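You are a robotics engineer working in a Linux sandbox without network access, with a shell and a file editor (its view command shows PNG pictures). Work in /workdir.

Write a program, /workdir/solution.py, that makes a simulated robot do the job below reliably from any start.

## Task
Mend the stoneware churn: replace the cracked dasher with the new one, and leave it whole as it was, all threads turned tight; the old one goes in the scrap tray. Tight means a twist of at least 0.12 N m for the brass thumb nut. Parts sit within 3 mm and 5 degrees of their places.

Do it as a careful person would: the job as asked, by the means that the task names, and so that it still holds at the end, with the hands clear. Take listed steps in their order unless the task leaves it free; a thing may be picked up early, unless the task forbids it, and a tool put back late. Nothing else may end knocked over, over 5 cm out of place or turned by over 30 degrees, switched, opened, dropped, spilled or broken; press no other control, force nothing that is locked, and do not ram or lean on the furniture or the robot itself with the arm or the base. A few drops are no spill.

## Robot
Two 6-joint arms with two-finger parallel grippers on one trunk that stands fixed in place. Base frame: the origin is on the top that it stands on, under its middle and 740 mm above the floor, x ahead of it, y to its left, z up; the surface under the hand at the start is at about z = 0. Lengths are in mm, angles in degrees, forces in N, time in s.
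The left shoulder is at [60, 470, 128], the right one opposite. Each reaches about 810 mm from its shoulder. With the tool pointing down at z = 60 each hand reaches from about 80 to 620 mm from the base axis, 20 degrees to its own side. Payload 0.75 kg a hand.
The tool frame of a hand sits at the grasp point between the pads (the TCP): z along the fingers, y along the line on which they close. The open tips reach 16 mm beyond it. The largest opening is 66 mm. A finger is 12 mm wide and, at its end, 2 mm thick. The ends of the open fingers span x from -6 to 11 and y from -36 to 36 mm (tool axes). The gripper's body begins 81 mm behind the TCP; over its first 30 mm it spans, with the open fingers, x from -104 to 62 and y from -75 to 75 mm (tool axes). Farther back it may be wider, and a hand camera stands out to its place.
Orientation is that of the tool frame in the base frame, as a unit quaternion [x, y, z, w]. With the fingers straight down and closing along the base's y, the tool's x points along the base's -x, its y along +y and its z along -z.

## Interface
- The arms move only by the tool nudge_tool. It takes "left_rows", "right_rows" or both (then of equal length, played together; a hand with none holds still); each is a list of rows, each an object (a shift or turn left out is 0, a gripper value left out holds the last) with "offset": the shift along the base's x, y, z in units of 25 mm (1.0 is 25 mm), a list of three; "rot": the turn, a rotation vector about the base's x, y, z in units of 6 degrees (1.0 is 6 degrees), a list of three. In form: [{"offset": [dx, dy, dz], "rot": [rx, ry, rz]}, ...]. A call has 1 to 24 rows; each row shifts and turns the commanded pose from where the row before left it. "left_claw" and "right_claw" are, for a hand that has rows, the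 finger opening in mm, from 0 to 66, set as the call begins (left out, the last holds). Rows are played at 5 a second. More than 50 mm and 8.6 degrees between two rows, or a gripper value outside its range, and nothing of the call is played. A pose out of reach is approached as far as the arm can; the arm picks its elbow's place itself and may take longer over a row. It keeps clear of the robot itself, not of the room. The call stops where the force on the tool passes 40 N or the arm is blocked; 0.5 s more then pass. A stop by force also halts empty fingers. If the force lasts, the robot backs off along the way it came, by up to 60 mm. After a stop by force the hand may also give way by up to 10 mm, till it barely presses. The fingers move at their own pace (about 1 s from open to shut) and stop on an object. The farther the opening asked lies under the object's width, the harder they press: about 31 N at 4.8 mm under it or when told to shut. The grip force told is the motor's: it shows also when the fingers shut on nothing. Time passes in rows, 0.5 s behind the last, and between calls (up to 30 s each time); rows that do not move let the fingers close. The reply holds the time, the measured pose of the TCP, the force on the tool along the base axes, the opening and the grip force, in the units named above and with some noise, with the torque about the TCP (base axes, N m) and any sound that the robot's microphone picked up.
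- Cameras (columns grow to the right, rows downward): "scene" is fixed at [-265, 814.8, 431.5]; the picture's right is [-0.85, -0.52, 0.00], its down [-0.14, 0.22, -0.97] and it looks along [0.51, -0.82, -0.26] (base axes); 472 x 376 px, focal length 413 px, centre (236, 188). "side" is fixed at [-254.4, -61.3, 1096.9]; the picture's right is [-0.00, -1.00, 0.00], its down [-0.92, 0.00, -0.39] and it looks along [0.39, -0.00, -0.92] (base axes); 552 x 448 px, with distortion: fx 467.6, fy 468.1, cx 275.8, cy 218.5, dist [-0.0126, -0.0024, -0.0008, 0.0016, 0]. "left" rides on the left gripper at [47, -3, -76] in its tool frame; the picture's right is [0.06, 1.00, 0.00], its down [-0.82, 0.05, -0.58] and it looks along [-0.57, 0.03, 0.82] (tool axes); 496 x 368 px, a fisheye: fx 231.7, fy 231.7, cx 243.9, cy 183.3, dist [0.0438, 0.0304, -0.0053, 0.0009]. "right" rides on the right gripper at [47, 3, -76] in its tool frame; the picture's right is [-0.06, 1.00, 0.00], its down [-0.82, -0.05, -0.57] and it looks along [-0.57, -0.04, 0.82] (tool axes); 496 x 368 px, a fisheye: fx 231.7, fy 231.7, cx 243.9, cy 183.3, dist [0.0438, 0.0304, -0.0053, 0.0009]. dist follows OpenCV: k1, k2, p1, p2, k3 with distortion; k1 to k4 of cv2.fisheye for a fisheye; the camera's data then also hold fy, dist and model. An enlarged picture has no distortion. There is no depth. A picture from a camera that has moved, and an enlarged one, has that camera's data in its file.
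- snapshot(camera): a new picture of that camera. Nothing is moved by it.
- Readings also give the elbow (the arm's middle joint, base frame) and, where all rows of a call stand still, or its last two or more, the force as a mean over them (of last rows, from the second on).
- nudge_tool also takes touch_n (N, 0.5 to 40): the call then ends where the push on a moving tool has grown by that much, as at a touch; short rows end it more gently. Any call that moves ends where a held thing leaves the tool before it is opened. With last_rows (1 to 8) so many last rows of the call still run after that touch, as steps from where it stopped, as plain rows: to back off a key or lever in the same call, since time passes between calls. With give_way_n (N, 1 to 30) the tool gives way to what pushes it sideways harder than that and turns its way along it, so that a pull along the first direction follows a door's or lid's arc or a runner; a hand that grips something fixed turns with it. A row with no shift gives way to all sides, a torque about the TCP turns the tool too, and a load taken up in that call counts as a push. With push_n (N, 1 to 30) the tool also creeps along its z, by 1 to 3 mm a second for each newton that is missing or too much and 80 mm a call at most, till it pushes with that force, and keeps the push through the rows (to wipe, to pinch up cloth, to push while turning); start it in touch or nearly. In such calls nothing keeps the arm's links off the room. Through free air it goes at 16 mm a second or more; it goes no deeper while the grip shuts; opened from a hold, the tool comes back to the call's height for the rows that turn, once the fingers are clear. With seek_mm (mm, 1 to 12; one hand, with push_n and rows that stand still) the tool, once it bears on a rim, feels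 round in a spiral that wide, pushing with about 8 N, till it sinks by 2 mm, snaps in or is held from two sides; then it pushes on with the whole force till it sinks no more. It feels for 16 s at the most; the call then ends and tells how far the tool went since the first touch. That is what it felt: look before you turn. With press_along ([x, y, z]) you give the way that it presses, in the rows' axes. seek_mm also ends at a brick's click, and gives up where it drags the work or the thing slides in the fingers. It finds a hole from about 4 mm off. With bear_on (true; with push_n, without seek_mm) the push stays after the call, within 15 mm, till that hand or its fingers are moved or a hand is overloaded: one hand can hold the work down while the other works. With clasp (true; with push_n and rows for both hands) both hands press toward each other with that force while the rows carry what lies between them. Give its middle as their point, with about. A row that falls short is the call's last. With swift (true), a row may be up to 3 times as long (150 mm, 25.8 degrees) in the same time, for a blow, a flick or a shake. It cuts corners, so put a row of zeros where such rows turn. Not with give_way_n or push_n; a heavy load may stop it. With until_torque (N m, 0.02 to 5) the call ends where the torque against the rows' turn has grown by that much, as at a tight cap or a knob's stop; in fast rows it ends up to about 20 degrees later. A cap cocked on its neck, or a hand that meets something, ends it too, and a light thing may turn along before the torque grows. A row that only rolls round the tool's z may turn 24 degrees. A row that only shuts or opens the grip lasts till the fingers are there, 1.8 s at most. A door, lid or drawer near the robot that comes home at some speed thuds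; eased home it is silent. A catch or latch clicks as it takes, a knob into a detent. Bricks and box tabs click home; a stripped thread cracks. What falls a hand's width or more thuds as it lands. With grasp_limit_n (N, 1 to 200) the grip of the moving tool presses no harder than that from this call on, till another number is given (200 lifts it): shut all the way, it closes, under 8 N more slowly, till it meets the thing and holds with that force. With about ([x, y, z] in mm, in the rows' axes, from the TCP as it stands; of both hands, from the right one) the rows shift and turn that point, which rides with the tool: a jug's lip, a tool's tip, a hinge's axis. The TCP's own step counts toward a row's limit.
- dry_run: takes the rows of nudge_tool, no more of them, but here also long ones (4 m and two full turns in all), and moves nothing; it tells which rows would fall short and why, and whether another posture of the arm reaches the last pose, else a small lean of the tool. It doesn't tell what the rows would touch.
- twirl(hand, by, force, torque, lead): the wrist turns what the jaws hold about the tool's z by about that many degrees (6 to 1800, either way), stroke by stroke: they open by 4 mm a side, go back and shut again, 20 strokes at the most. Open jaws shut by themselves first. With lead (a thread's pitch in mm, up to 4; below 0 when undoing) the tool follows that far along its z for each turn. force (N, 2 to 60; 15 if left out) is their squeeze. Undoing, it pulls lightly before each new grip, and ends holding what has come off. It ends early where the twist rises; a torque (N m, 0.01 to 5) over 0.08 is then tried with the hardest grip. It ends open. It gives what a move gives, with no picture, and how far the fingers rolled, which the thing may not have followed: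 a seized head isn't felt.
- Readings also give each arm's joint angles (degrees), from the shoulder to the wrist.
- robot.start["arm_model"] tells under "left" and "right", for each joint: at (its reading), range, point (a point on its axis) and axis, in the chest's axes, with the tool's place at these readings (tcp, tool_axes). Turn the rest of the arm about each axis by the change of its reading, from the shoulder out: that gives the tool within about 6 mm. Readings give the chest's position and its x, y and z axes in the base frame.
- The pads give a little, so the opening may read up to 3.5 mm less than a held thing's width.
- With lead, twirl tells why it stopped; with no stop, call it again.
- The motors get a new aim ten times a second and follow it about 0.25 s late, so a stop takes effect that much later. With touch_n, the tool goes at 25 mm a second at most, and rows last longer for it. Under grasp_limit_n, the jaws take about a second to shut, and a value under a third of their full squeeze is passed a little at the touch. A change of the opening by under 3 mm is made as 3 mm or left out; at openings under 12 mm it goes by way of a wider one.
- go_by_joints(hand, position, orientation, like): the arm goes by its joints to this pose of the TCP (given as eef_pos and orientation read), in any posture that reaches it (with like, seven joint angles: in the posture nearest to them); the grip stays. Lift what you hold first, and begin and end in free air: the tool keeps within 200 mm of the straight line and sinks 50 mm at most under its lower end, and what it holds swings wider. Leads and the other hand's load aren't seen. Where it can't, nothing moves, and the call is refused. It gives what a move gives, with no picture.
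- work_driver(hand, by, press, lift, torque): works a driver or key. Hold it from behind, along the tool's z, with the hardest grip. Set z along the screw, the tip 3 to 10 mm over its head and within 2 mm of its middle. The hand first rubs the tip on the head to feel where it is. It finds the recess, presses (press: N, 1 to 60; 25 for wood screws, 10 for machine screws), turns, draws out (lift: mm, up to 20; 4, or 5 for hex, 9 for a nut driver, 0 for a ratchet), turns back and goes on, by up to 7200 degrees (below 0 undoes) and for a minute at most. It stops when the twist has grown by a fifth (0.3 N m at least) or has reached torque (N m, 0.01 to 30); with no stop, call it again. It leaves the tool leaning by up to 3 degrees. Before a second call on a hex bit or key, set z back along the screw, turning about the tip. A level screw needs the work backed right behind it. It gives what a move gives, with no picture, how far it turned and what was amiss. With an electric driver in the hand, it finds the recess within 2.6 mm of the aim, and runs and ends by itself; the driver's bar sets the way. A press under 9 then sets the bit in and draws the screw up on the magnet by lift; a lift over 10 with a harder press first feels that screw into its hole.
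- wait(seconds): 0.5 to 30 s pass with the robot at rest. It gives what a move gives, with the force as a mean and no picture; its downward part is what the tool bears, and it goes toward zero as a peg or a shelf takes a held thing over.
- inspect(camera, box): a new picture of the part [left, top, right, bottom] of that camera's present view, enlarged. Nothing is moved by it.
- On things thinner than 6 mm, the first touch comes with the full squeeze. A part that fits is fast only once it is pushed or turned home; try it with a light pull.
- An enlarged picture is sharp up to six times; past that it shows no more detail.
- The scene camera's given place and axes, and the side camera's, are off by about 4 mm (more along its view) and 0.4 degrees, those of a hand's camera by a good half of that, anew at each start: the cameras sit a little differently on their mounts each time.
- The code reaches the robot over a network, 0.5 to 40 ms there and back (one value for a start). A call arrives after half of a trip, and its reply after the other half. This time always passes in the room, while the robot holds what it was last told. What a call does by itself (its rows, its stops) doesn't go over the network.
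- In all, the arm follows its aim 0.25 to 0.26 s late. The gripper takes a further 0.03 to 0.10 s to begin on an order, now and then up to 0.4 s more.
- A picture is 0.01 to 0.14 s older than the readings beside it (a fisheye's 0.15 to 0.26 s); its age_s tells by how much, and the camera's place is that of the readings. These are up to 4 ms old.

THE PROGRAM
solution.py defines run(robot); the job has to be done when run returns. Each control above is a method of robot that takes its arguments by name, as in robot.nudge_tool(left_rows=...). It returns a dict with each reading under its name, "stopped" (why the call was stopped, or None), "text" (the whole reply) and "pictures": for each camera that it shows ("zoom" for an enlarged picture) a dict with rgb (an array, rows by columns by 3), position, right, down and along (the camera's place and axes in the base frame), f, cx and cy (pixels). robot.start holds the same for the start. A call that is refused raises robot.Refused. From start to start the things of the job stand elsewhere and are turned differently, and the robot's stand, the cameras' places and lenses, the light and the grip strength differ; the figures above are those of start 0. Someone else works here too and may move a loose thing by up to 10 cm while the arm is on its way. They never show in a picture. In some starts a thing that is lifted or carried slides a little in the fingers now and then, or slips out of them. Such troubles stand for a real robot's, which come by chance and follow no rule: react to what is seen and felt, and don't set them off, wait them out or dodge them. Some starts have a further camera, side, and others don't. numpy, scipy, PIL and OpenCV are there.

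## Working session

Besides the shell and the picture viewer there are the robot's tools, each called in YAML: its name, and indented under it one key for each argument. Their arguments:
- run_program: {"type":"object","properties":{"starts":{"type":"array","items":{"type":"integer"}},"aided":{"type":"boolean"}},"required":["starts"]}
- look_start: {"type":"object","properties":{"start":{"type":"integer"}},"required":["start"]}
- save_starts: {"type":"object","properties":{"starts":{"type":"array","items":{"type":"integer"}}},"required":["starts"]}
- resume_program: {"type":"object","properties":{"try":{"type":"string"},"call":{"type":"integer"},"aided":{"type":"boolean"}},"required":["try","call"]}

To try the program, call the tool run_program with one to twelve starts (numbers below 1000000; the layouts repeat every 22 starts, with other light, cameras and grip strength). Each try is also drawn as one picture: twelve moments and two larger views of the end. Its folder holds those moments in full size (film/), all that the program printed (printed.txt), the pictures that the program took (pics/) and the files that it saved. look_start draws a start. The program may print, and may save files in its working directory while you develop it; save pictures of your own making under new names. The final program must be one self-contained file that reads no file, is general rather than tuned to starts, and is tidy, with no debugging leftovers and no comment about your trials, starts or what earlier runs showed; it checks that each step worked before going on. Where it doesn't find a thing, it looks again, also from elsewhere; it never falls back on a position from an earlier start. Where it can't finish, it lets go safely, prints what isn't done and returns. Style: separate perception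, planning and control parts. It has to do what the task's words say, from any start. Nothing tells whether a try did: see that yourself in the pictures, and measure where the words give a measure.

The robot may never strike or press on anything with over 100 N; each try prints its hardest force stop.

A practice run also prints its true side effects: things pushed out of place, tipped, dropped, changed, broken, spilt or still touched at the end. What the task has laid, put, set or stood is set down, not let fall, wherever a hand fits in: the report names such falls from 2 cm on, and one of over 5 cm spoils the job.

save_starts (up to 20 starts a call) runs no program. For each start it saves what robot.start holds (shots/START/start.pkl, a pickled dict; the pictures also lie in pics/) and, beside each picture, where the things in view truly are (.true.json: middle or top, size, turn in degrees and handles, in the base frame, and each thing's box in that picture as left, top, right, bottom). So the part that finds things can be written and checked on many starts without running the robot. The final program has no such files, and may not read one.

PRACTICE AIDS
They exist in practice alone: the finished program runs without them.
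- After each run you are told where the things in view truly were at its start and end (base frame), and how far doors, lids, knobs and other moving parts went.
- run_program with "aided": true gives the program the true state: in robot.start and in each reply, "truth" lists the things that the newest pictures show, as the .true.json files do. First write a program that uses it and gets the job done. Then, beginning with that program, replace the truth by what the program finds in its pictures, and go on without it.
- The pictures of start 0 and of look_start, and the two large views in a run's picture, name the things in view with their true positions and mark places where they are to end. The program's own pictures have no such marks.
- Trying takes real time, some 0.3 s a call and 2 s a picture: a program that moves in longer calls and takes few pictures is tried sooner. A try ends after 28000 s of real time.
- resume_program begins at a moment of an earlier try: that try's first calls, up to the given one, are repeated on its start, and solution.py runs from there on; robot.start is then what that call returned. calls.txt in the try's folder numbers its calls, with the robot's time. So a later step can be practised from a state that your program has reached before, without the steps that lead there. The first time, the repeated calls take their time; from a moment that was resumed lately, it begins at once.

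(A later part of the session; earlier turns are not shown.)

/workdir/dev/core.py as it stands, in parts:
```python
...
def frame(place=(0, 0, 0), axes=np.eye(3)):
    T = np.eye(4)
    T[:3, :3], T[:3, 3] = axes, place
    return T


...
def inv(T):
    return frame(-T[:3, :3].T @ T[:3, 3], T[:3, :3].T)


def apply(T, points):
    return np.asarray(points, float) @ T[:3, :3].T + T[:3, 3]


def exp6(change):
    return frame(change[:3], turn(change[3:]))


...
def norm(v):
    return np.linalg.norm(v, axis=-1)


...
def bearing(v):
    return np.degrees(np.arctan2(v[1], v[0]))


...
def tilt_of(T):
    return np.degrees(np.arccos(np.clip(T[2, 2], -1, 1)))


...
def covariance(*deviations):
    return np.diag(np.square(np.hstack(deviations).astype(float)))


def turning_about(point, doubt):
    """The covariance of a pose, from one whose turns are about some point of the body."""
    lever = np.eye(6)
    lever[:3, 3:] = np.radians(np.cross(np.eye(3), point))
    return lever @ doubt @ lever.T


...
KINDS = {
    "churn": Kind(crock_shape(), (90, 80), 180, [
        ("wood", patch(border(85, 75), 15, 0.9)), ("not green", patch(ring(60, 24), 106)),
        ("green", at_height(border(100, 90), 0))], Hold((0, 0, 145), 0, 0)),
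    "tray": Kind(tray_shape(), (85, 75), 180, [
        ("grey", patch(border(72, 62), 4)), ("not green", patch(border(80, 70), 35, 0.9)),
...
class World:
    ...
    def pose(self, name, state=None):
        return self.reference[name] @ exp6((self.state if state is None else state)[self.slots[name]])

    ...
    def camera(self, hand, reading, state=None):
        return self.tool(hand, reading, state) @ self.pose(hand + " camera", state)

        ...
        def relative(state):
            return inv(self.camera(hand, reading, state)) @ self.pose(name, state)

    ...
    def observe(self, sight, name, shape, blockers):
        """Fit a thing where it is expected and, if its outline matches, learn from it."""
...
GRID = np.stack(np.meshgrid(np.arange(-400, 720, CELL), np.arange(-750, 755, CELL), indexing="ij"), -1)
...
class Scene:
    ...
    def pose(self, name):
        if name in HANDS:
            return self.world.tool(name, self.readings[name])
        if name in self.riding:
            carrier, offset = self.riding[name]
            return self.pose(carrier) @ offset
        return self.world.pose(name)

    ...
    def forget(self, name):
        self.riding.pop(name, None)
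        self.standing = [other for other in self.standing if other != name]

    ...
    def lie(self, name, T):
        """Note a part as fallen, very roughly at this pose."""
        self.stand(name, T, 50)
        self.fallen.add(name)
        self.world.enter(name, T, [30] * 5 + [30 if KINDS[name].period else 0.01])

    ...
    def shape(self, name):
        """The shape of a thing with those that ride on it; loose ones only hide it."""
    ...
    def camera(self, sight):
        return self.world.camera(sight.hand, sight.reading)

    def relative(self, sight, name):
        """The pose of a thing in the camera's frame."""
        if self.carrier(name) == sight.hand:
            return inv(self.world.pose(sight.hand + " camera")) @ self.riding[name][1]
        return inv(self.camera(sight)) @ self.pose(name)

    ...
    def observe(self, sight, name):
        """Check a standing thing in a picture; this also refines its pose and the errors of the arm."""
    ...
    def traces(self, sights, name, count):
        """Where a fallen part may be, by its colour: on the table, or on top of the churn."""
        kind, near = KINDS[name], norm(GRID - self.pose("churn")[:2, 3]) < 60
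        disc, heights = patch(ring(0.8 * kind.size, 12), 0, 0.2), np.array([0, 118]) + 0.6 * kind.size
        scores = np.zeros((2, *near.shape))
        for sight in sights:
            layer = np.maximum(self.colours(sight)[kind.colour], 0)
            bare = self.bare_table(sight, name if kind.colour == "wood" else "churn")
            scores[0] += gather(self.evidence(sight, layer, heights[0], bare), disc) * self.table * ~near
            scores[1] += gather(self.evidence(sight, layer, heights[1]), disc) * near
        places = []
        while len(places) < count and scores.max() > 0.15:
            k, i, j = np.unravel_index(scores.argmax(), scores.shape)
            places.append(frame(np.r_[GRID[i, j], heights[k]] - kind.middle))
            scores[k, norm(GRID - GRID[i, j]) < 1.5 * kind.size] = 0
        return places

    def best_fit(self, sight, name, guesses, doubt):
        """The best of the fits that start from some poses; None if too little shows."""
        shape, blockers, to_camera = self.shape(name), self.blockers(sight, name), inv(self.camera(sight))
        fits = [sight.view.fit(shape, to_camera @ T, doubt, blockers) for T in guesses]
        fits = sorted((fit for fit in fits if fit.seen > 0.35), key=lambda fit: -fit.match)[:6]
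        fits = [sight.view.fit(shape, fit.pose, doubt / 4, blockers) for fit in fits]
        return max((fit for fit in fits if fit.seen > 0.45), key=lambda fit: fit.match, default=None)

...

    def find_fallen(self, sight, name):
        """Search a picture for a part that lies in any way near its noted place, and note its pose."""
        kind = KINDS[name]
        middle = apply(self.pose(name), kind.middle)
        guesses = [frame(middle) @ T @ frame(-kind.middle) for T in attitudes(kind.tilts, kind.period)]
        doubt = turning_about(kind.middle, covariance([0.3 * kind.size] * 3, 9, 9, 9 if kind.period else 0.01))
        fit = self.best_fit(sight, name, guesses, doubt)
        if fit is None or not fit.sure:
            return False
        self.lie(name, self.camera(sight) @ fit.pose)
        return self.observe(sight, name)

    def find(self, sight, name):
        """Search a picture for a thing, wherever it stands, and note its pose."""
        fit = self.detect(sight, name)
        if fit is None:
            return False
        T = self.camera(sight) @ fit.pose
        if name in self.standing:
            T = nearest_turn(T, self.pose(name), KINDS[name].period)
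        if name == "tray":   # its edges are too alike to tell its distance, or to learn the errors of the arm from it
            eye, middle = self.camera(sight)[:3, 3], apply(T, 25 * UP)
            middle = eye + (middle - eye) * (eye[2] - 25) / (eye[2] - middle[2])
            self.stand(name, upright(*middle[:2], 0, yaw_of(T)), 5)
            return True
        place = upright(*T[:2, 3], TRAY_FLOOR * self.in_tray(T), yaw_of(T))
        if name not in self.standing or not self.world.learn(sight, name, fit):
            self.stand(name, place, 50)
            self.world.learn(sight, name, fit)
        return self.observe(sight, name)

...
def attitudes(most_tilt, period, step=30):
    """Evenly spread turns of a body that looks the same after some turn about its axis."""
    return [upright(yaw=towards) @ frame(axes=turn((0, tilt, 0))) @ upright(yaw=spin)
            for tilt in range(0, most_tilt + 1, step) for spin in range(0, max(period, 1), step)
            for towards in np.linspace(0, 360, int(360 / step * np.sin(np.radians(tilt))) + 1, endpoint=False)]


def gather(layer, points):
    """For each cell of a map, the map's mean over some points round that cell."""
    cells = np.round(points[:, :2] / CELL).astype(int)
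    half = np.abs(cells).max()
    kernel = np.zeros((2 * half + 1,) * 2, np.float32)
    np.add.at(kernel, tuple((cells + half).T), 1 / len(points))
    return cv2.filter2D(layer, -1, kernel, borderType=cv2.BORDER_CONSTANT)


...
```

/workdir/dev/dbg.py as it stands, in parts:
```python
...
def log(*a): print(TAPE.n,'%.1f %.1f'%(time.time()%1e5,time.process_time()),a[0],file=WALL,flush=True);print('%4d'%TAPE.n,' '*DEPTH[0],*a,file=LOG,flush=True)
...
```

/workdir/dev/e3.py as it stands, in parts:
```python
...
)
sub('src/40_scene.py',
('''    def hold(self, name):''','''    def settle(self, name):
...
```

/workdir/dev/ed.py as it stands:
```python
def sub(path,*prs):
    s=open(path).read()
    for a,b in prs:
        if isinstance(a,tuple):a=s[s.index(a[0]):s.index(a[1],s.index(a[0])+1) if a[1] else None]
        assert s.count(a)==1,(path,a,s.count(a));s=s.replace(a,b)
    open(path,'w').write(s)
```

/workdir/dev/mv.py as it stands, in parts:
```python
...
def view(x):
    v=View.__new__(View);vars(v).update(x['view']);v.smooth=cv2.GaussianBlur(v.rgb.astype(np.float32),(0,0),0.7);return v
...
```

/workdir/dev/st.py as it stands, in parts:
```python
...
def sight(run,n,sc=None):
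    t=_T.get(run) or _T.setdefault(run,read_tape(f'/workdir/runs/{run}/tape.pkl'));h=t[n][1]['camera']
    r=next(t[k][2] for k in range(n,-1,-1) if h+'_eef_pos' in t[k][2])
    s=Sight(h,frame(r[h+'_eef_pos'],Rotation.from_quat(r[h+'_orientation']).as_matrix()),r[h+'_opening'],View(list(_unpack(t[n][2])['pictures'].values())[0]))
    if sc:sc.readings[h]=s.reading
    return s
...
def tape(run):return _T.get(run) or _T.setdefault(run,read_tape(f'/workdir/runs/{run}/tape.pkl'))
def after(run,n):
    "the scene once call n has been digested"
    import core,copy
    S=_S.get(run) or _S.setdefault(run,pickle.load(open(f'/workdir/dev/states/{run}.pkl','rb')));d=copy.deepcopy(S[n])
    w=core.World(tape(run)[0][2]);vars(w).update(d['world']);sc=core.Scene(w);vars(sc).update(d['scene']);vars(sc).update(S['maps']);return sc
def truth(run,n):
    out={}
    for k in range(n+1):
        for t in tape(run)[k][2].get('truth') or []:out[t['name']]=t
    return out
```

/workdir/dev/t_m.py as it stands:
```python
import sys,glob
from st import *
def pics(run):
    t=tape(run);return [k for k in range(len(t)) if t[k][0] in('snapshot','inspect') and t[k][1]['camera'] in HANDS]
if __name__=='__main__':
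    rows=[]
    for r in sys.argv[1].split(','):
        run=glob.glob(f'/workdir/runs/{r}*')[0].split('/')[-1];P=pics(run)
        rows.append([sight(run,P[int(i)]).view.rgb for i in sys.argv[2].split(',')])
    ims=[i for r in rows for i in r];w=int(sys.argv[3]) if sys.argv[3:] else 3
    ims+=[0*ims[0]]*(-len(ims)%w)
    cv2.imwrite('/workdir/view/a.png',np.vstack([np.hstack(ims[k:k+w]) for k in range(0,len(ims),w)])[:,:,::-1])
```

resume_program:
  try: "027_start47"
  call: 84
  aided: true

```text
start 47: the program ran to its end; ended at 212 s after 25 calls; force stops 0; side effects: none; picture: runs/049_start47/film.png
truly, at the start (base frame, mm): stoneware churn middle [216.0, 49.0, 77.0], turned -130.0 degrees; new dasher middle [81.0, -260.0, 56.0], turned 62.0 degrees; wooden churn lid middle [216.0, 49.0, 114.0], turned -130.0 degrees; red churn crank middle [199.0, 28.0, 149.0], turned -130.0 degrees; brass thumb nut middle [216.0, 49.0, 148.0], turned -130.0 degrees; crock scrap top [272.0, -216.0, 4.0], turned -77.0 degrees; scrap tray middle [272.0, -216.0, 18.0], turned -77.0 degrees; leaflet middle [495.0, 211.0, 133.0], turned -99.0 degrees
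truly, at the end (base frame, mm): stoneware churn middle [216.0, 49.0, 77.0], turned -130.0 degrees; new dasher middle [81.0, -260.0, 56.0], turned 62.0 degrees; wooden churn lid middle [216.0, 49.0, 114.0], turned -130.0 degrees; red churn crank middle [199.0, 28.0, 149.0], turned -130.0 degrees; brass thumb nut middle [251.0, 85.0, 124.0], turned -139.0 degrees; cracked dasher middle [216.0, 49.0, 86.0], turned -130.0 degrees; crock scrap top [272.0, -216.0, 4.0], turned -77.0 degrees; leaflet middle [495.0, 211.0, 133.0], turned -99.0 degrees; scrap tray middle [272.0, -216.0, 18.0], turned -77.0 degrees
nut 12.0 0 -> {'centre': [251.0, 85.0, 124.0], 'yaw': -139.0, 'tilt': 180, 'n': 14}
```

resume_program:
  try: "027_start47"
  call: 84
  aided: true

```text
start 47: the program ran to its end; ended at 211 s after 25 calls; force stops 0; side effects: none; picture: runs/050_start47/film.png
truly, at the start (base frame, mm): stoneware churn middle [216.0, 49.0, 77.0], turned -130.0 degrees; new dasher middle [81.0, -260.0, 56.0], turned 62.0 degrees; wooden churn lid middle [216.0, 49.0, 114.0], turned -130.0 degrees; red churn crank middle [199.0, 28.0, 149.0], turned -130.0 degrees; brass thumb nut middle [216.0, 49.0, 148.0], turned -130.0 degrees; crock scrap top [272.0, -216.0, 4.0], turned -77.0 degrees; scrap tray middle [272.0, -216.0, 18.0], turned -77.0 degrees; leaflet middle [495.0, 211.0, 133.0], turned -99.0 degrees
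truly, at the end (base frame, mm): stoneware churn middle [216.0, 49.0, 77.0], turned -130.0 degrees; new dasher middle [81.0, -260.0, 56.0], turned 62.0 degrees; wooden churn lid middle [216.0, 49.0, 114.0], turned -130.0 degrees; red churn crank middle [198.0, 28.0, 149.0], turned -130.0 degrees; brass thumb nut middle [239.0, 69.0, 130.0], turned 100.0 degrees; cracked dasher middle [216.0, 48.0, 86.0], turned -130.0 degrees; crock scrap top [272.0, -216.0, 4.0], turned -77.0 degrees; leaflet middle [495.0, 211.0, 133.0], turned -99.0 degrees; scrap tray middle [272.0, -216.0, 18.0], turned -77.0 degrees
nut 25.0 0 -> {'centre': [239.0, 69.0, 130.0], 'yaw': 100.0, 'tilt': 30, 'n': 14}
```

resume_program:
  try: "027_start47"
  call: 84
  aided: true

```text
start 47: the program ran to its end; ended at 206 s after 23 calls; force stops 0; side effects: none; picture: runs/051_start47/film.png
truly, at the start (base frame, mm): stoneware churn middle [216.0, 49.0, 77.0], turned -130.0 degrees; new dasher middle [81.0, -260.0, 56.0], turned 62.0 degrees; wooden churn lid middle [216.0, 49.0, 114.0], turned -130.0 degrees; red churn crank middle [199.0, 28.0, 149.0], turned -130.0 degrees; brass thumb nut middle [216.0, 49.0, 148.0], turned -130.0 degrees; crock scrap top [272.0, -216.0, 4.0], turned -77.0 degrees; scrap tray middle [272.0, -216.0, 18.0], turned -77.0 degrees; leaflet middle [495.0, 211.0, 133.0], turned -99.0 degrees
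truly, at the end (base frame, mm): stoneware churn middle [216.0, 49.0, 77.0], turned -130.0 degrees; new dasher middle [81.0, -260.0, 56.0], turned 62.0 degrees; wooden churn lid middle [216.0, 49.0, 114.0], turned -130.0 degrees; red churn crank middle [198.0, 28.0, 149.0], turned -130.0 degrees; brass thumb nut middle [365.0, 163.0, 6.0], turned 78.0 degrees; cracked dasher middle [216.0, 48.0, 86.0], turned -130.0 degrees; crock scrap top [272.0, -216.0, 4.0], turned -77.0 degrees; leaflet middle [495.0, 211.0, 133.0], turned -99.0 degrees; scrap tray middle [272.0, -216.0, 18.0], turned -77.0 degrees
nut 70.0 0 -> {'centre': [365.0, 163.0, 6.0], 'yaw': 78.0, 'tilt': 0, 'n': 12}
```

resume_program:
  try: "027_start47"
  call: 110
  aided: true

```text
start 47: the program ran to its end; ended at 238 s after 22 calls; force stops 0; side effects: none; picture: runs/052_start47/film.png
truly, at the start (base frame, mm): stoneware churn middle [216.0, 49.0, 77.0], turned -130.0 degrees; new dasher middle [81.0, -260.0, 56.0], turned 62.0 degrees; wooden churn lid middle [216.0, 49.0, 114.0], turned -130.0 degrees; red churn crank middle [199.0, 28.0, 149.0], turned -130.0 degrees; brass thumb nut middle [216.0, 49.0, 148.0], turned -130.0 degrees; crock scrap top [272.0, -216.0, 4.0], turned -77.0 degrees; scrap tray middle [272.0, -216.0, 18.0], turned -77.0 degrees; leaflet middle [495.0, 211.0, 133.0], turned -99.0 degrees
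truly, at the end (base frame, mm): stoneware churn middle [216.0, 49.0, 77.0], turned -130.0 degrees; new dasher middle [81.0, -260.0, 56.0], turned 62.0 degrees; wooden churn lid middle [216.0, 49.0, 114.0], turned -130.0 degrees; red churn crank middle [95.0, 62.0, 21.0], turned 51.0 degrees; brass thumb nut middle [355.0, 413.0, 6.0], turned -84.0 degrees; cracked dasher middle [216.0, 49.0, 86.0], turned -130.0 degrees; crock scrap top [272.0, -216.0, 4.0], turned -77.0 degrees; scrap tray middle [272.0, -216.0, 18.0], turned -77.0 degrees; leaflet middle [495.0, 211.0, 133.0], turned -99.0 degrees
crank 45.0 0 -> {'centre': [95.0, 62.0, 21.0], 'yaw': 51.0, 'tilt': 0, 'n': 14}
```

resume_program:
  try: "027_start47"
  call: 110
  aided: true

```text
start 47: the program ran to its end; ended at 239 s after 22 calls; force stops 0; side effects: none; picture: runs/053_start47/film.png
truly, at the start (base frame, mm): stoneware churn middle [216.0, 49.0, 77.0], turned -130.0 degrees; new dasher middle [81.0, -260.0, 56.0], turned 62.0 degrees; wooden churn lid middle [216.0, 49.0, 114.0], turned -130.0 degrees; red churn crank middle [199.0, 28.0, 149.0], turned -130.0 degrees; brass thumb nut middle [216.0, 49.0, 148.0], turned -130.0 degrees; crock scrap top [272.0, -216.0, 4.0], turned -77.0 degrees; scrap tray middle [272.0, -216.0, 18.0], turned -77.0 degrees; leaflet middle [495.0, 211.0, 133.0], turned -99.0 degrees
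truly, at the end (base frame, mm): stoneware churn middle [216.0, 49.0, 77.0], turned -130.0 degrees; new dasher middle [81.0, -260.0, 56.0], turned 62.0 degrees; wooden churn lid middle [216.0, 49.0, 114.0], turned -130.0 degrees; red churn crank middle [90.0, 93.0, 13.0], turned 149.0 degrees; brass thumb nut middle [355.0, 413.0, 6.0], turned -84.0 degrees; cracked dasher middle [216.0, 49.0, 86.0], turned -130.0 degrees; crock scrap top [272.0, -216.0, 4.0], turned -77.0 degrees; scrap tray middle [272.0, -216.0, 18.0], turned -77.0 degrees; leaflet middle [495.0, 211.0, 133.0], turned -99.0 degrees
crank 70.0 0 -> {'centre': [90.0, 93.0, 13.0], 'yaw': 149.0, 'tilt': 90, 'n': 14}
```

resume_program:
  try: "027_start47"
  call: 135
  aided: true

```text
start 47: the program ran to its end; ended at 261 s after 22 calls; force stops 0; side effects: none; picture: runs/054_start47/film.png
truly, at the start (base frame, mm): stoneware churn middle [216.0, 49.0, 77.0], turned -130.0 degrees; new dasher middle [81.0, -260.0, 56.0], turned 62.0 degrees; wooden churn lid middle [216.0, 49.0, 114.0], turned -130.0 degrees; red churn crank middle [199.0, 28.0, 149.0], turned -130.0 degrees; brass thumb nut middle [216.0, 49.0, 148.0], turned -130.0 degrees; crock scrap top [272.0, -216.0, 4.0], turned -77.0 degrees; scrap tray middle [272.0, -216.0, 18.0], turned -77.0 degrees; leaflet middle [495.0, 211.0, 133.0], turned -99.0 degrees
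truly, at the end (base frame, mm): stoneware churn middle [216.0, 49.0, 77.0], turned -130.0 degrees; new dasher middle [81.0, -260.0, 56.0], turned 62.0 degrees; wooden churn lid middle [285.0, 139.0, 54.0], turned -118.0 degrees; red churn crank middle [72.0, 184.0, 21.0], turned -99.0 degrees; brass thumb nut middle [355.0, 413.0, 6.0], turned -84.0 degrees; cracked dasher middle [216.0, 49.0, 86.0], turned -129.0 degrees; crock scrap top [272.0, -216.0, 4.0], turned -77.0 degrees; leaflet middle [495.0, 211.0, 133.0], turned -99.0 degrees; scrap tray middle [272.0, -216.0, 18.0], turned -77.0 degrees
lid 6.0 0 -> {'centre': [285.0, 139.0, 54.0], 'yaw': -118.0, 'tilt': 48, 'n': 14}
```

resume_program:
  try: "027_start47"
  call: 135
  aided: true

```text
start 47: the program ran to its end; ended at 261 s after 22 calls; force stops 0; side effects: none; picture: runs/055_start47/film.png
truly, at the start (base frame, mm): stoneware churn middle [216.0, 49.0, 77.0], turned -130.0 degrees; new dasher middle [81.0, -260.0, 56.0], turned 62.0 degrees; wooden churn lid middle [216.0, 49.0, 114.0], turned -130.0 degrees; red churn crank middle [199.0, 28.0, 149.0], turned -130.0 degrees; brass thumb nut middle [216.0, 49.0, 148.0], turned -130.0 degrees; crock scrap top [272.0, -216.0, 4.0], turned -77.0 degrees; scrap tray middle [272.0, -216.0, 18.0], turned -77.0 degrees; leaflet middle [495.0, 211.0, 133.0], turned -99.0 degrees
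truly, at the end (base frame, mm): stoneware churn middle [216.0, 49.0, 77.0], turned -130.0 degrees; new dasher middle [81.0, -260.0, 56.0], turned 62.0 degrees; wooden churn lid middle [281.0, 162.0, 25.0], turned -133.0 degrees; red churn crank middle [72.0, 184.0, 21.0], turned -99.0 degrees; brass thumb nut middle [355.0, 413.0, 6.0], turned -84.0 degrees; cracked dasher middle [216.0, 49.0, 86.0], turned -129.0 degrees; crock scrap top [272.0, -216.0, 4.0], turned -77.0 degrees; leaflet middle [495.0, 211.0, 133.0], turned -99.0 degrees; scrap tray middle [272.0, -216.0, 18.0], turned -77.0 degrees
lid 20.0 0 -> {'centre': [281.0, 162.0, 25.0], 'yaw': -133.0, 'tilt': 11, 'n': 14}
```

resume_program:
  try: "027_start47"
  call: 135
  aided: true

```text
start 47: the program ran to its end; ended at 255 s after 20 calls; force stops 0; side effects: none; picture: runs/056_start47/film.png
truly, at the start (base frame, mm): stoneware churn middle [216.0, 49.0, 77.0], turned -130.0 degrees; new dasher middle [81.0, -260.0, 56.0], turned 62.0 degrees; wooden churn lid middle [216.0, 49.0, 114.0], turned -130.0 degrees; red churn crank middle [199.0, 28.0, 149.0], turned -130.0 degrees; brass thumb nut middle [216.0, 49.0, 148.0], turned -130.0 degrees; crock scrap top [272.0, -216.0, 4.0], turned -77.0 degrees; scrap tray middle [272.0, -216.0, 18.0], turned -77.0 degrees; leaflet middle [495.0, 211.0, 133.0], turned -99.0 degrees
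truly, at the end (base frame, mm): stoneware churn middle [216.0, 48.0, 77.0], turned -130.0 degrees; new dasher middle [81.0, -260.0, 56.0], turned 62.0 degrees; wooden churn lid middle [273.0, 163.0, 25.0], turned -101.0 degrees; red churn crank middle [72.0, 184.0, 21.0], turned -99.0 degrees; brass thumb nut middle [355.0, 413.0, 6.0], turned -84.0 degrees; cracked dasher middle [215.0, 49.0, 86.0], turned -129.0 degrees; crock scrap top [272.0, -216.0, 4.0], turned -77.0 degrees; leaflet middle [495.0, 211.0, 133.0], turned -99.0 degrees; scrap tray middle [272.0, -216.0, 18.0], turned -77.0 degrees
lid 100.0 0 -> {'centre': [273.0, 163.0, 25.0], 'yaw': -101.0, 'tilt': 12, 'n': 12}
```

resume_program:
  try: "027_start47"
  call: 167
  aided: true

```text
start 47: the program ran to its end; ended at 315 s after 23 calls; force stops 0; side effects: crock dasher old was dropped, not set down; picture: runs/057_start47/film.png
truly, at the start (base frame, mm): stoneware churn middle [216.0, 49.0, 77.0], turned -130.0 degrees; new dasher middle [81.0, -260.0, 56.0], turned 62.0 degrees; wooden churn lid middle [216.0, 49.0, 114.0], turned -130.0 degrees; red churn crank middle [199.0, 28.0, 149.0], turned -130.0 degrees; brass thumb nut middle [216.0, 49.0, 148.0], turned -130.0 degrees; crock scrap top [272.0, -216.0, 4.0], turned -77.0 degrees; scrap tray middle [272.0, -216.0, 18.0], turned -77.0 degrees; leaflet middle [495.0, 211.0, 133.0], turned -99.0 degrees
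truly, at the end (base frame, mm): stoneware churn middle [216.0, 49.0, 77.0], turned -130.0 degrees; new dasher middle [81.0, -260.0, 56.0], turned 62.0 degrees; wooden churn lid middle [275.0, 292.0, 14.0], turned -84.0 degrees; red churn crank middle [72.0, 184.0, 21.0], turned -99.0 degrees; brass thumb nut middle [355.0, 413.0, 6.0], turned -84.0 degrees; cracked dasher middle [270.0, -130.0, 46.0], turned -87.0 degrees; crock scrap top [272.0, -216.0, 4.0], turned -77.0 degrees; scrap tray middle [272.0, -216.0, 18.0], turned -77.0 degrees; leaflet middle [495.0, 211.0, 133.0], turned -99.0 degrees
old dasher 6.0 0 -> {'centre': [270.0, -130.0, 46.0], 'yaw': -87.0, 'tilt': 90, 'n': 14}
```

resume_program:
  try: "027_start47"
  call: 167
  aided: true

```text
start 47: the program ran to its end; ended at 315 s after 22 calls; force stops 0; side effects: crock dasher old was dropped, not set down; picture: runs/058_start47/film.png
truly, at the start (base frame, mm): stoneware churn middle [216.0, 49.0, 77.0], turned -130.0 degrees; new dasher middle [81.0, -260.0, 56.0], turned 62.0 degrees; wooden churn lid middle [216.0, 49.0, 114.0], turned -130.0 degrees; red churn crank middle [199.0, 28.0, 149.0], turned -130.0 degrees; brass thumb nut middle [216.0, 49.0, 148.0], turned -130.0 degrees; crock scrap top [272.0, -216.0, 4.0], turned -77.0 degrees; scrap tray middle [272.0, -216.0, 18.0], turned -77.0 degrees; leaflet middle [495.0, 211.0, 133.0], turned -99.0 degrees
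truly, at the end (base frame, mm): stoneware churn middle [216.0, 49.0, 77.0], turned -130.0 degrees; new dasher middle [80.0, -260.0, 56.0], turned 62.0 degrees; wooden churn lid middle [275.0, 292.0, 14.0], turned -84.0 degrees; red churn crank middle [72.0, 184.0, 21.0], turned -99.0 degrees; brass thumb nut middle [355.0, 413.0, 6.0], turned -84.0 degrees; cracked dasher middle [92.0, -138.0, 37.0], turned -159.0 degrees; crock scrap top [272.0, -217.0, 4.0], turned -76.0 degrees; scrap tray middle [272.0, -217.0, 18.0], turned -76.0 degrees; leaflet middle [495.0, 211.0, 133.0], turned -99.0 degrees
old dasher 70.0 0 -> {'centre': [92.0, -138.0, 37.0], 'yaw': -159.0, 'tilt': 90, 'n': 13}
```

```bash
cd /workdir/dev; export OMP_NUM_THREADS=1; python - <<'E'
from st import *
from t_m import pics
ims=[]
for r,i in((48,-6),(48,-5),(50,-5),(51,-6),(53,-3),(54,-3),(57,-3),(58,-3),(52,-3)):
    run='%03d_start47'%r;ims.append(cv2.resize(sight(run,pics(run)[i]).view.rgb,(496,368)))
cv2.imwrite('/workdir/view/a.png',np.vstack([np.hstack(ims[k:k+3]) for k in range(0,9,3)])[:,:,::-1])
E
```

```text
(no output)
```

View /workdir/view/a.png

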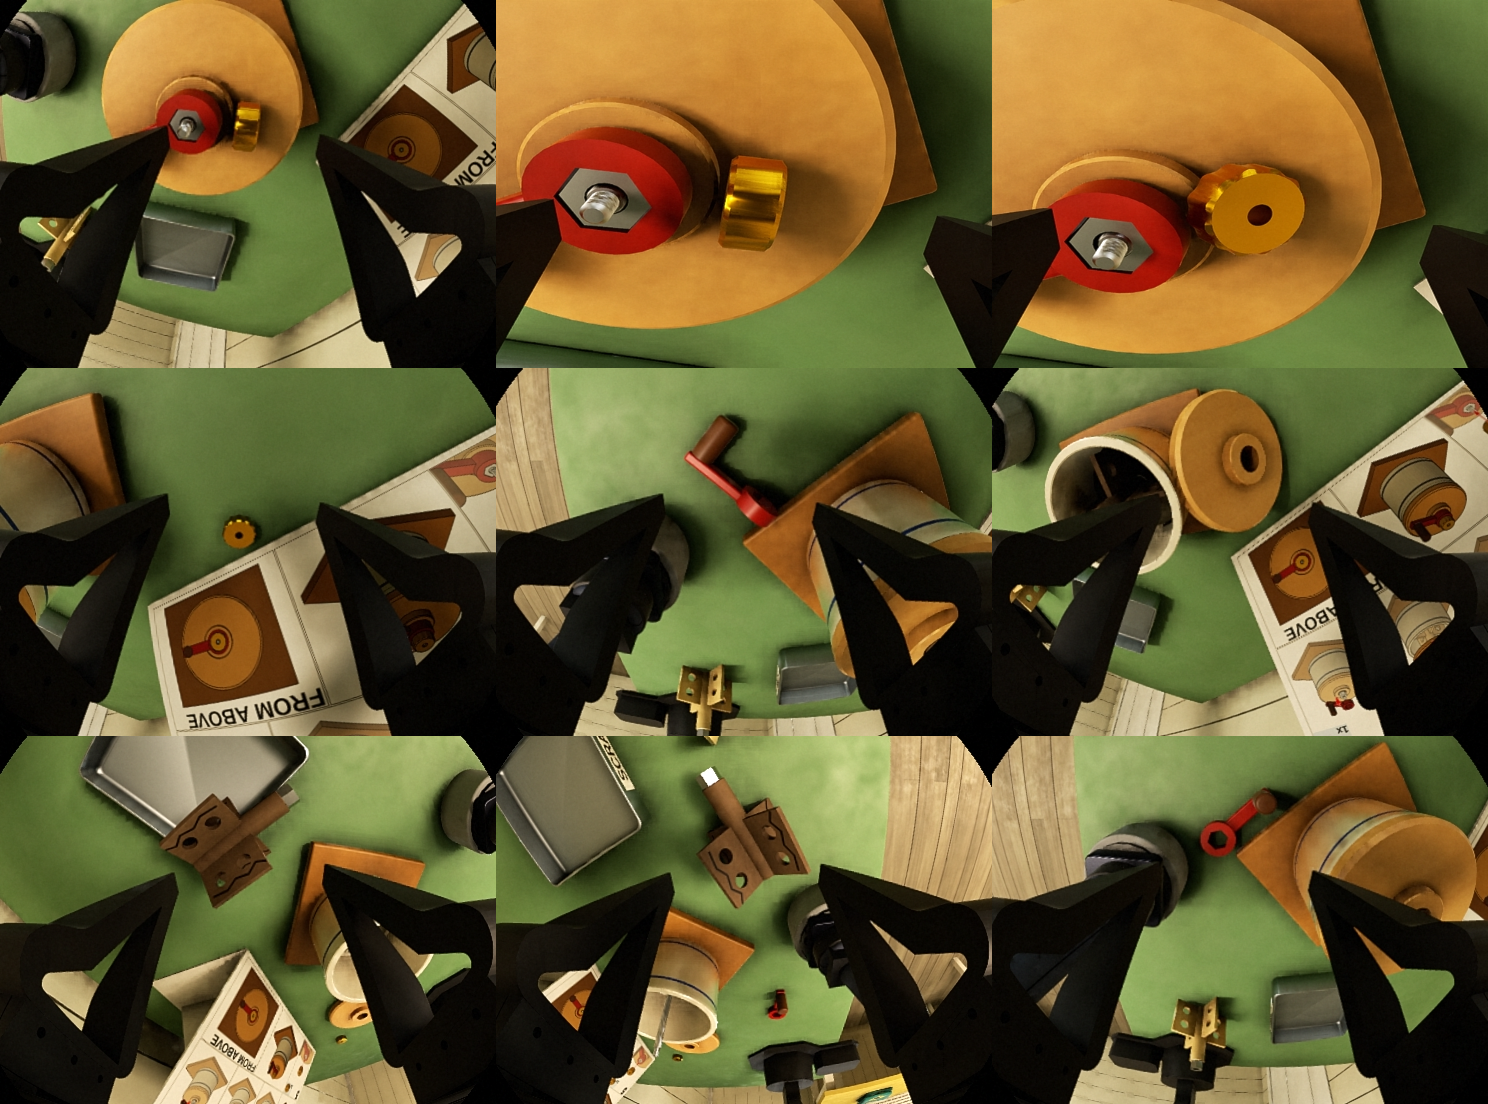

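```bash
cd /workdir/dev; cat > t_fall.py <<'E'
import sys,time,glob
from st import *
from t_m import pics
np.set_printoptions(precision=0,suppress=True,linewidth=200)
TN={'nut':'brass thumb nut','crank':'red churn crank','lid':'wooden churn lid','old dasher':'cracked dasher','new dasher':'new dasher'}
MID={'nut':(0,0,6),'crank':(24,0,21),'lid':(0,0,14),'old dasher':(0,0,55.5),'new dasher':(0,0,55.5)}
CASES=[(r,'nut',84) for r in range(48,52)]+[(r,'crank',110) for r in(52,53)]+[(r,'lid',135) for r in(54,55,56)]+[(r,'old dasher',167) for r in(57,58)]
def case(r,name,n):
    run='%03d_start47'%r;sc=after('027_start47',n);sc.forget(name);P=pics(run)
    cut=int(next(l.split()[0] for l in open(f'/workdir/runs/{run}/log.txt') if 'X close' in l))
    far=[sight(run,k,sc) for k in P if k<cut];close=[sight(run,k,sc) for k in P if k>cut]
    t=truth(run,len(tape(run))-1)[TN[name]]
    for s in far:sc.readings[s.hand]=s.reading;sc.observe(s,'churn')
    return sc,far,close,t
if __name__=='__main__':
  rng=np.random.default_rng(0)
  for r,name,n in CASES:
    if sys.argv[1:] and str(r) not in sys.argv[1:]:continue
    sc,far,close,t=case(r,name,n);kind=KINDS[name];c=np.array(t['centre']);print(r,name,c,t['tilt'],'traces',[apply(p,kind.middle)-c for p in sc.traces(far,name,3)])
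    for s in close:
        sc.observe(s,'churn');m=c+rng.normal(size=3)*0.12*kind.size;t0=time.time()
        guesses=[frame(m)@T@frame(-kind.middle) for T in attitudes(kind.tilts,kind.period)]
        doubt=turning_about(kind.middle,covariance([0.3*kind.size]*3,9,9,9 if kind.period else .01))
        f=sc.best_fit(s,name,guesses,doubt)
        if f is None:print('   none');continue
        T=sc.camera(s)@f.pose;print('   m %.2f s %.2f'%(f.match,f.seen),apply(T,MID[name])-c,'tilt %.0f to %.0f'%(tilt_of(T),bearing(T[:3,2])),'%.0fs'%(time.time()-t0),'zoom'*(not s.view.fisheye))
E
export OMP_NUM_THREADS=1 OPENBLAS_NUM_THREADS=1; python t_fall.py
```

```text
48 nut [245.  58. 132.] 90 traces [array([10., -3., -7.]), array([  85.,    7., -125.]), array([  50.,  -38., -125.])]
   m 0.94 s 1.00 [ 2. -1.  2.] tilt 91 to -162 1s 
   m 0.89 s 1.00 [2. 1. 6.] tilt 90 to -161 1s zoom
   m 0.97 s 0.87 [-8. -4. -3.] tilt 86 to 22 1s 
   m 0.94 s 0.90 [ 3. -1. -2.] tilt 90 to -161 1s zoom
   m 0.95 s 0.98 [ 2. -1. -1.] tilt 88 to -162 0s 
   m 0.78 s 1.00 [ 2. -0.  0.] tilt 90 to -163 0s zoom
49 nut [251.  85. 124.] 180 traces [array([-1., -5.,  1.]), array([  54.,   10., -117.]), array([  44.,  -15., -117.])]
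   m 0.94 s 0.98 [ 2. -2. -0.] tilt 3 to 2 1s 
   m 0.81 s 0.96 [ 3. -2. -1.] tilt 0 to 24 0s zoom
   m 0.86 s 0.94 [ 3. -2. -1.] tilt 1 to 13 0s 
   m 0.93 s 0.96 [ 3. -2. -1.] tilt 2 to 124 0s zoom
   m 0.84 s 1.00 [ 1. -3. -2.] tilt 24 to 59 1s 
   m 0.95 s 0.96 [ 1. -2. -1.] tilt 1 to -34 1s zoom
50 nut [239.  69. 130.] 30 traces [array([ 6.,  1., -5.]), array([  56.,   -9., -123.]), array([  71.,   26., -123.])]
   m 0.95 s 1.00 [ 3. -2. -0.] tilt 29 to 30 1s 
   m 0.91 s 1.00 [ 3. -3. -1.] tilt 30 to 35 1s zoom
   m 0.90 s 0.97 [ 4. -2. -1.] tilt 29 to 28 0s 
   m 0.90 s 0.99 [ 4. -2. -1.] tilt 30 to 35 1s zoom
   m 0.96 s 1.00 [ 4. -2.  2.] tilt 31 to 52 1s 
   m 0.93 s 1.00 [ 3. -3. -1.] tilt 30 to 37 0s zoom
51 nut [365. 163.   6.] 0 traces [array([ 0., -3.,  1.]), array([ -40., -103.,    1.]), array([-100.,  -58.,    1.])]
   m 0.96 s 1.00 [ 7. -4.  2.] tilt 6 to 120 0s 
   m 0.89 s 1.00 [ 8. -5. -0.] tilt 0 to -12 1s zoom
   m 0.95 s 1.00 [ 2. -6.  6.] tilt 99 to 32 0s 
   m 0.89 s 1.00 [ 6. -4. -1.] tilt 0 to 129 0s zoom
   m 0.96 s 1.00 [ 7. -6. -2.] tilt 0 to -45 0s 
   m 0.91 s 1.00 [ 7. -6. -1.] tilt 1 to 42 0s zoom
52 crank [95. 62. 21.] 0 traces [array([ 5., -2., -1.])]
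   m 0.96 s 1.00 [ 0. -1.  0.] tilt 0 to -146 10s 
   m 0.96 s 1.00 [ 1. -2. -1.] tilt 1 to -172 10s 
   m 0.90 s 1.00 [ 0. -1. -3.] tilt 6 to -11 8s 
53 crank [90. 93. 13.] 90 traces [array([ 10., -28.,   7.])]
   m 0.71 s 1.00 [-16.   4.  -9.] tilt 97 to -32 8s 
   m 0.89 s 1.00 [ 2. -1.  5.] tilt 89 to 59 9s 
   m 0.59 s 1.00 [-12. -35.   0.] tilt 79 to -118 9s 
54 lid [285. 139.  54.] 48 traces [array([ 35., -14., -22.]), array([-35., -44.,  96.]), array([ -75., -119.,   96.])]
   m 0.95 s 1.00 [ 4. -2.  0.] tilt 48 to 58 1s 
   m 0.94 s 1.00 [ 3. -2.  0.] tilt 48 to 58 1s 
   m 0.94 s 1.00 [ 3. -2. -0.] tilt 48 to 58 1s 
55 lid [281. 162.  25.] 11 traces [array([-46., -62., 125.]), array([ 19., -22.,   7.]), array([ -66., -147.,  125.])]
   m 0.97 s 1.00 [ 3. -3. -2.] tilt 11 to 47 1s 
   m 0.97 s 1.00 [ 3. -3. -1.] tilt 12 to 48 1s 
   m 0.93 s 1.00 [ 3. -4. -3.] tilt 13 to 49 1s 
56 lid [273. 163.  25.] 12 traces [array([ 7., 17.,  7.]), array([-58., -93., 125.]), array([ 37., -58.,   7.])]
   m 0.94 s 1.00 [ 3. -2. -1.] tilt 12 to 47 1s 
   m 0.98 s 0.97 [ 3. -2. -1.] tilt 12 to 48 1s 
   m 0.85 s 0.98 [ 3. -2. -1.] tilt 12 to 52 1s 
57 old dasher [ 270. -130.   46.] 90 traces [array([-85., 185., 104.]), array([ 15., -40., -14.]), array([  5.,  40., -14.])]
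   m 0.60 s 1.00 [ 1. -7. -0.] tilt 95 to 175 4s 
   m 0.58 s 0.92 [ 1.  1. -3.] tilt 65 to -168 3s 
   m 0.84 s 1.00 [ 0. -1.  0.] tilt 90 to -177 3s 
58 old dasher [  92. -138.   37.] 90 traces [array([103., 188., 113.]), array([183., 198., 113.])]
   m 0.52 s 1.00 [ -4.  -2. -12.] tilt 96 to -59 3s 
   m 0.45 s 1.00 [ 1. -2. -4.] tilt 83 to -78 2s 
   m 0.54 s 1.00 [ 4. -0. -0.] tilt 84 to -79 2s 
```

```bash
cd /workdir/dev; cat > e4.py <<'E'
from ed import sub
sub('src/40_scene.py',
(('''    def find_fallen(self''','''    def find(self'''),'''    def find_fallen(self, sight, name):
        """Search a picture for a part that lies in any way near its noted pose, and note the best fit."""
        kind, blockers = KINDS[name], self.blockers(sight, name)
        noted, pivot = self.relative(sight, name), frame(kind.middle)
        doubt = turning_about(kind.middle, covariance([0.2 * kind.size] * 3, 8, 8, 8 if kind.period else 0.01))
        level = inv(self.camera(sight)) @ frame(apply(self.pose(name), kind.middle))
        guesses, fits = [noted] + [level @ T @ inv(pivot) for T in attitudes(kind.tilts, kind.period)], []
        for step in (1, 1, 0.5, 0.5, 0):
            fits += [sight.view.fit(kind.shape, T, doubt, blockers) for T in guesses]
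            fits = leaders(fits, kind.shape, 0.25 * kind.size)
            changes = np.vstack([np.eye(6), -np.eye(6)]) * np.repeat((0.4 * kind.size, 16), 3) * step
            guesses = [fit.pose @ pivot @ exp6(change) @ inv(pivot) for fit in fits for change in changes]
        if not fits or fits[0].match < 0.55:
            return False
        self.lie(name, self.camera(sight) @ fits[0].pose)
        return fits[0].sure and self.observe(sight, name)

'''),
('''def gather(layer''','''def leaders(fits, shape, apart, count=6):
    """The best fits of a shape that lie some way apart."""
    best, points = [], shape.edges[::9, :3]
    for fit in sorted((fit for fit in fits if fit.seen > 0.4), key=lambda fit: -fit.match):
        if len(best) < count and all(norm(apply(fit.pose, points) - apply(other.pose, points)).mean() > apart for other in best):
            best.append(fit)
    return best


def gather(layer'''),
('''            scores[k, norm(GRID - GRID[i, j]) < 1.5 * kind.size] = 0''','''            scores[k, near if k else norm(GRID - GRID[i, j]) < 1.5 * kind.size] = 0'''),
)
E
python e4.py; python build.py; cat > t_fall2.py <<'E'
from t_fall import *
import core
rng=np.random.default_rng(0);L=[]
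_l=core.leaders
def lead(*a,**k):
    r=_l(*a,**k);L.append(r[0].match if r else 0);return r
core.leaders=lead
for r,name,n in CASES:
    if sys.argv[1:] and str(r) not in sys.argv[1:]:continue
    sc,far,close,t=case(r,name,n);kind=KINDS[name];c=np.array(t['centre']);tr=[apply(p,kind.middle) for p in sc.traces(far,name,3)]
    m=min(tr+[c+(25,25,-5)*np.array(1.3)],key=lambda p:norm(p-c));print(r,name,c,t['tilt'],'start',m-c)
    for k,s in enumerate(close):
        sc.observe(s,'churn');t0=time.time();del L[:]
        if s.view.fisheye:sc.lie(name,frame(m-kind.middle))
        ok=sc.find_fallen(s,name);T=sc.pose(name)
        print('   ',ok,np.round(L,2).tolist(),apply(T,MID[name])-c,'tilt %.0f to %.0f'%(tilt_of(T),bearing(T[:3,2])),'%.0fs'%(time.time()-t0),'zoom'*(not s.view.fisheye))
E
export OMP_NUM_THREADS=1 OPENBLAS_NUM_THREADS=1; (python t_fall2.py 48 49 50 51 52 54 > /tmp/o1 &  python t_fall2.py 53 55 56 57 58 >/tmp/o2; wait); cat /tmp/o1 /tmp/o2
```

```text
48 nut [245.  58. 132.] 90 start [10. -3. -7.]
    True [0.89, 1.0, 1.0, 1.0, 1.0] [ 4. -6. -9.] tilt 93 to 17 4s 
    True [0.94, 0.95, 0.97, 0.98, 0.98] [1. 1. 6.] tilt 92 to 18 4s zoom
    True [0.94, 0.98, 1.0, 1.0, 1.0] [-7. -4. -4.] tilt 89 to 21 6s 
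    True [0.94, 0.98, 0.99, 1.0, 1.0] [ 3. -1. -2.] tilt 90 to -161 4s zoom
    True [0.96, 1.0, 1.0, 1.0, 1.0] [ 2. -1. -3.] tilt 90 to 19 7s 
    True [0.98, 0.99, 0.99, 0.99, 0.99] [ 2. -1. -2.] tilt 90 to 19 7s zoom
49 nut [251.  85. 124.] 180 start [-1. -5.  1.]
    True [0.95, 0.99, 1.0, 1.0, 1.0] [ 2. -2.  1.] tilt 4 to -11 5s 
    True [0.89, 0.91, 0.93, 0.94, 0.94] [ 3. -2. -1.] tilt 1 to -21 5s zoom
    True [0.86, 0.97, 0.97, 0.98, 0.98] [ 2. -2.  1.] tilt 6 to -50 10s 
    True [0.98, 0.98, 0.98, 1.0, 1.0] [ 3. -2. -0.] tilt 0 to 52 8s zoom
    True [0.87, 0.96, 0.97, 0.97, 0.97] [ 2. -2. -1.] tilt 124 to -145 6s 
    True [0.93, 0.96, 0.98, 0.98, 0.98] [ 2. -2. -1.] tilt 1 to -36 6s zoom
50 nut [239.  69. 130.] 30 start [ 6.  1. -5.]
    True [0.87, 0.97, 0.98, 0.99, 1.0] [ 3. -2. -0.] tilt 30 to 31 6s 
    True [0.92, 0.92, 0.92, 0.95, 0.95] [ 2. -1.  4.] tilt 126 to -19 6s zoom
    True [0.83, 0.91, 0.93, 0.95, 0.95] [ 3. -3.  4.] tilt 25 to 58 6s 
    True [0.8, 0.95, 0.95, 0.95, 0.95] [ 1. -3.  3.] tilt 101 to 29 4s zoom
    True [0.85, 0.93, 0.99, 1.0, 1.0] [ 4. -0.  6.] tilt 19 to 12 4s 
    True [0.96, 0.98, 1.0, 1.0, 1.0] [ 4. -2. -1.] tilt 11 to 55 4s zoom
51 nut [365. 163.   6.] 0 start [ 0. -3.  1.]
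    True [0.95, 0.99, 0.99, 0.99, 0.99] [ 8. -5.  0.] tilt 7 to 121 4s 
    True [0.94, 0.96, 0.96, 0.99, 1.0] [ 5. -1.  7.] tilt 5 to 40 4s zoom
    True [0.94, 0.96, 0.99, 0.99, 0.99] [ 2. -6.  6.] tilt 4 to 108 4s 
    True [0.94, 0.98, 0.98, 0.98, 0.98] [ 4. -5.  4.] tilt 3 to 69 5s zoom
    True [0.92, 0.97, 1.0, 1.0, 1.0] [ 7. -4.  3.] tilt 17 to 6 4s 
    True [0.93, 0.95, 0.97, 0.97, 0.97] [ 6. -5. -1.] tilt 1 to -66 4s zoom
52 crank [95. 62. 21.] 0 start [ 5. -2. -1.]
    True [0.97, 0.98, 0.98, 0.99, 0.99] [ 1. -1. -1.] tilt 0 to 17 13s 
    True [0.96, 0.97, 0.98, 0.98, 0.98] [ 1. -2. -1.] tilt 1 to -172 14s 
    True [0.82, 1.0, 1.0, 1.0, 1.0] [ -1.  -1. -10.] tilt 7 to 29 18s 
54 lid [285. 139.  54.] 48 start [ 35. -14. -22.]
    True [0.49, 0.95, 0.95, 0.95, 0.95] [ 4. -2.  0.] tilt 48 to 58 8s 
    True [0.48, 0.95, 0.96, 0.96, 0.96] [ 3. -2.  0.] tilt 48 to 58 8s 
    True [0.43, 0.94, 0.95, 0.95, 0.95] [ 3. -2. -0.] tilt 48 to 58 7s 
53 crank [90. 93. 13.] 90 start [ 10. -28.   7.]
    True [0.58, 0.83, 0.84, 0.85, 0.87] [ 19. -59. -18.] tilt 77 to -126 13s 
    True [0.87, 0.93, 0.96, 0.97, 0.97] [ 43. -26. -13.] tilt 91 to 58 17s 
    True [0.74, 0.75, 0.76, 0.77, 0.77] [ 4. -1.  1.] tilt 90 to 59 20s 
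55 lid [281. 162.  25.] 11 start [ 19. -22.   7.]
    True [0.96, 0.97, 0.97, 0.97, 0.97] [ 3. -3. -2.] tilt 11 to 47 13s 
    True [0.97, 0.98, 0.98, 0.98, 0.98] [ 3. -2. -1.] tilt 12 to 48 10s 
    True [0.89, 0.93, 0.93, 0.93, 0.93] [ 3. -4. -4.] tilt 13 to 48 9s 
56 lid [273. 163.  25.] 12 start [ 7. 17.  7.]
    True [0.95, 0.95, 0.95, 0.96, 0.96] [ 3. -2. -1.] tilt 12 to 47 8s 
    True [0.98, 0.99, 0.99, 0.99, 0.99] [ 3. -2. -1.] tilt 12 to 48 7s 
    True [0.84, 0.85, 0.86, 0.86, 0.86] [ 3. -2. -1.] tilt 12 to 53 7s 
57 old dasher [ 270. -130.   46.] 90 start [  5.  40. -14.]
    True [0.51, 0.54, 0.88, 0.9, 0.9] [ 1. -2. -0.] tilt 90 to -177 7s 
    True [0.49, 0.55, 0.73, 0.95, 0.95] [ 1. -1.  0.] tilt 90 to -177 7s 
    True [0.49, 0.85, 0.87, 0.87, 0.87] [ 0. -1.  1.] tilt 90 to -177 10s 
58 old dasher [  92. -138.   37.] 90 start [32. 32. -6.]
    True [0.52, 0.74, 0.82, 0.89, 0.89] [ 1. -1.  1.] tilt 90 to -69 11s 
    True [0.46, 0.5, 0.79, 0.81, 0.81] [ 1. -1.  1.] tilt 89 to -69 11s 
    True [0.47, 0.54, 0.91, 0.91, 0.91] [ 1. -1.  1.] tilt 90 to -69 11s 
```

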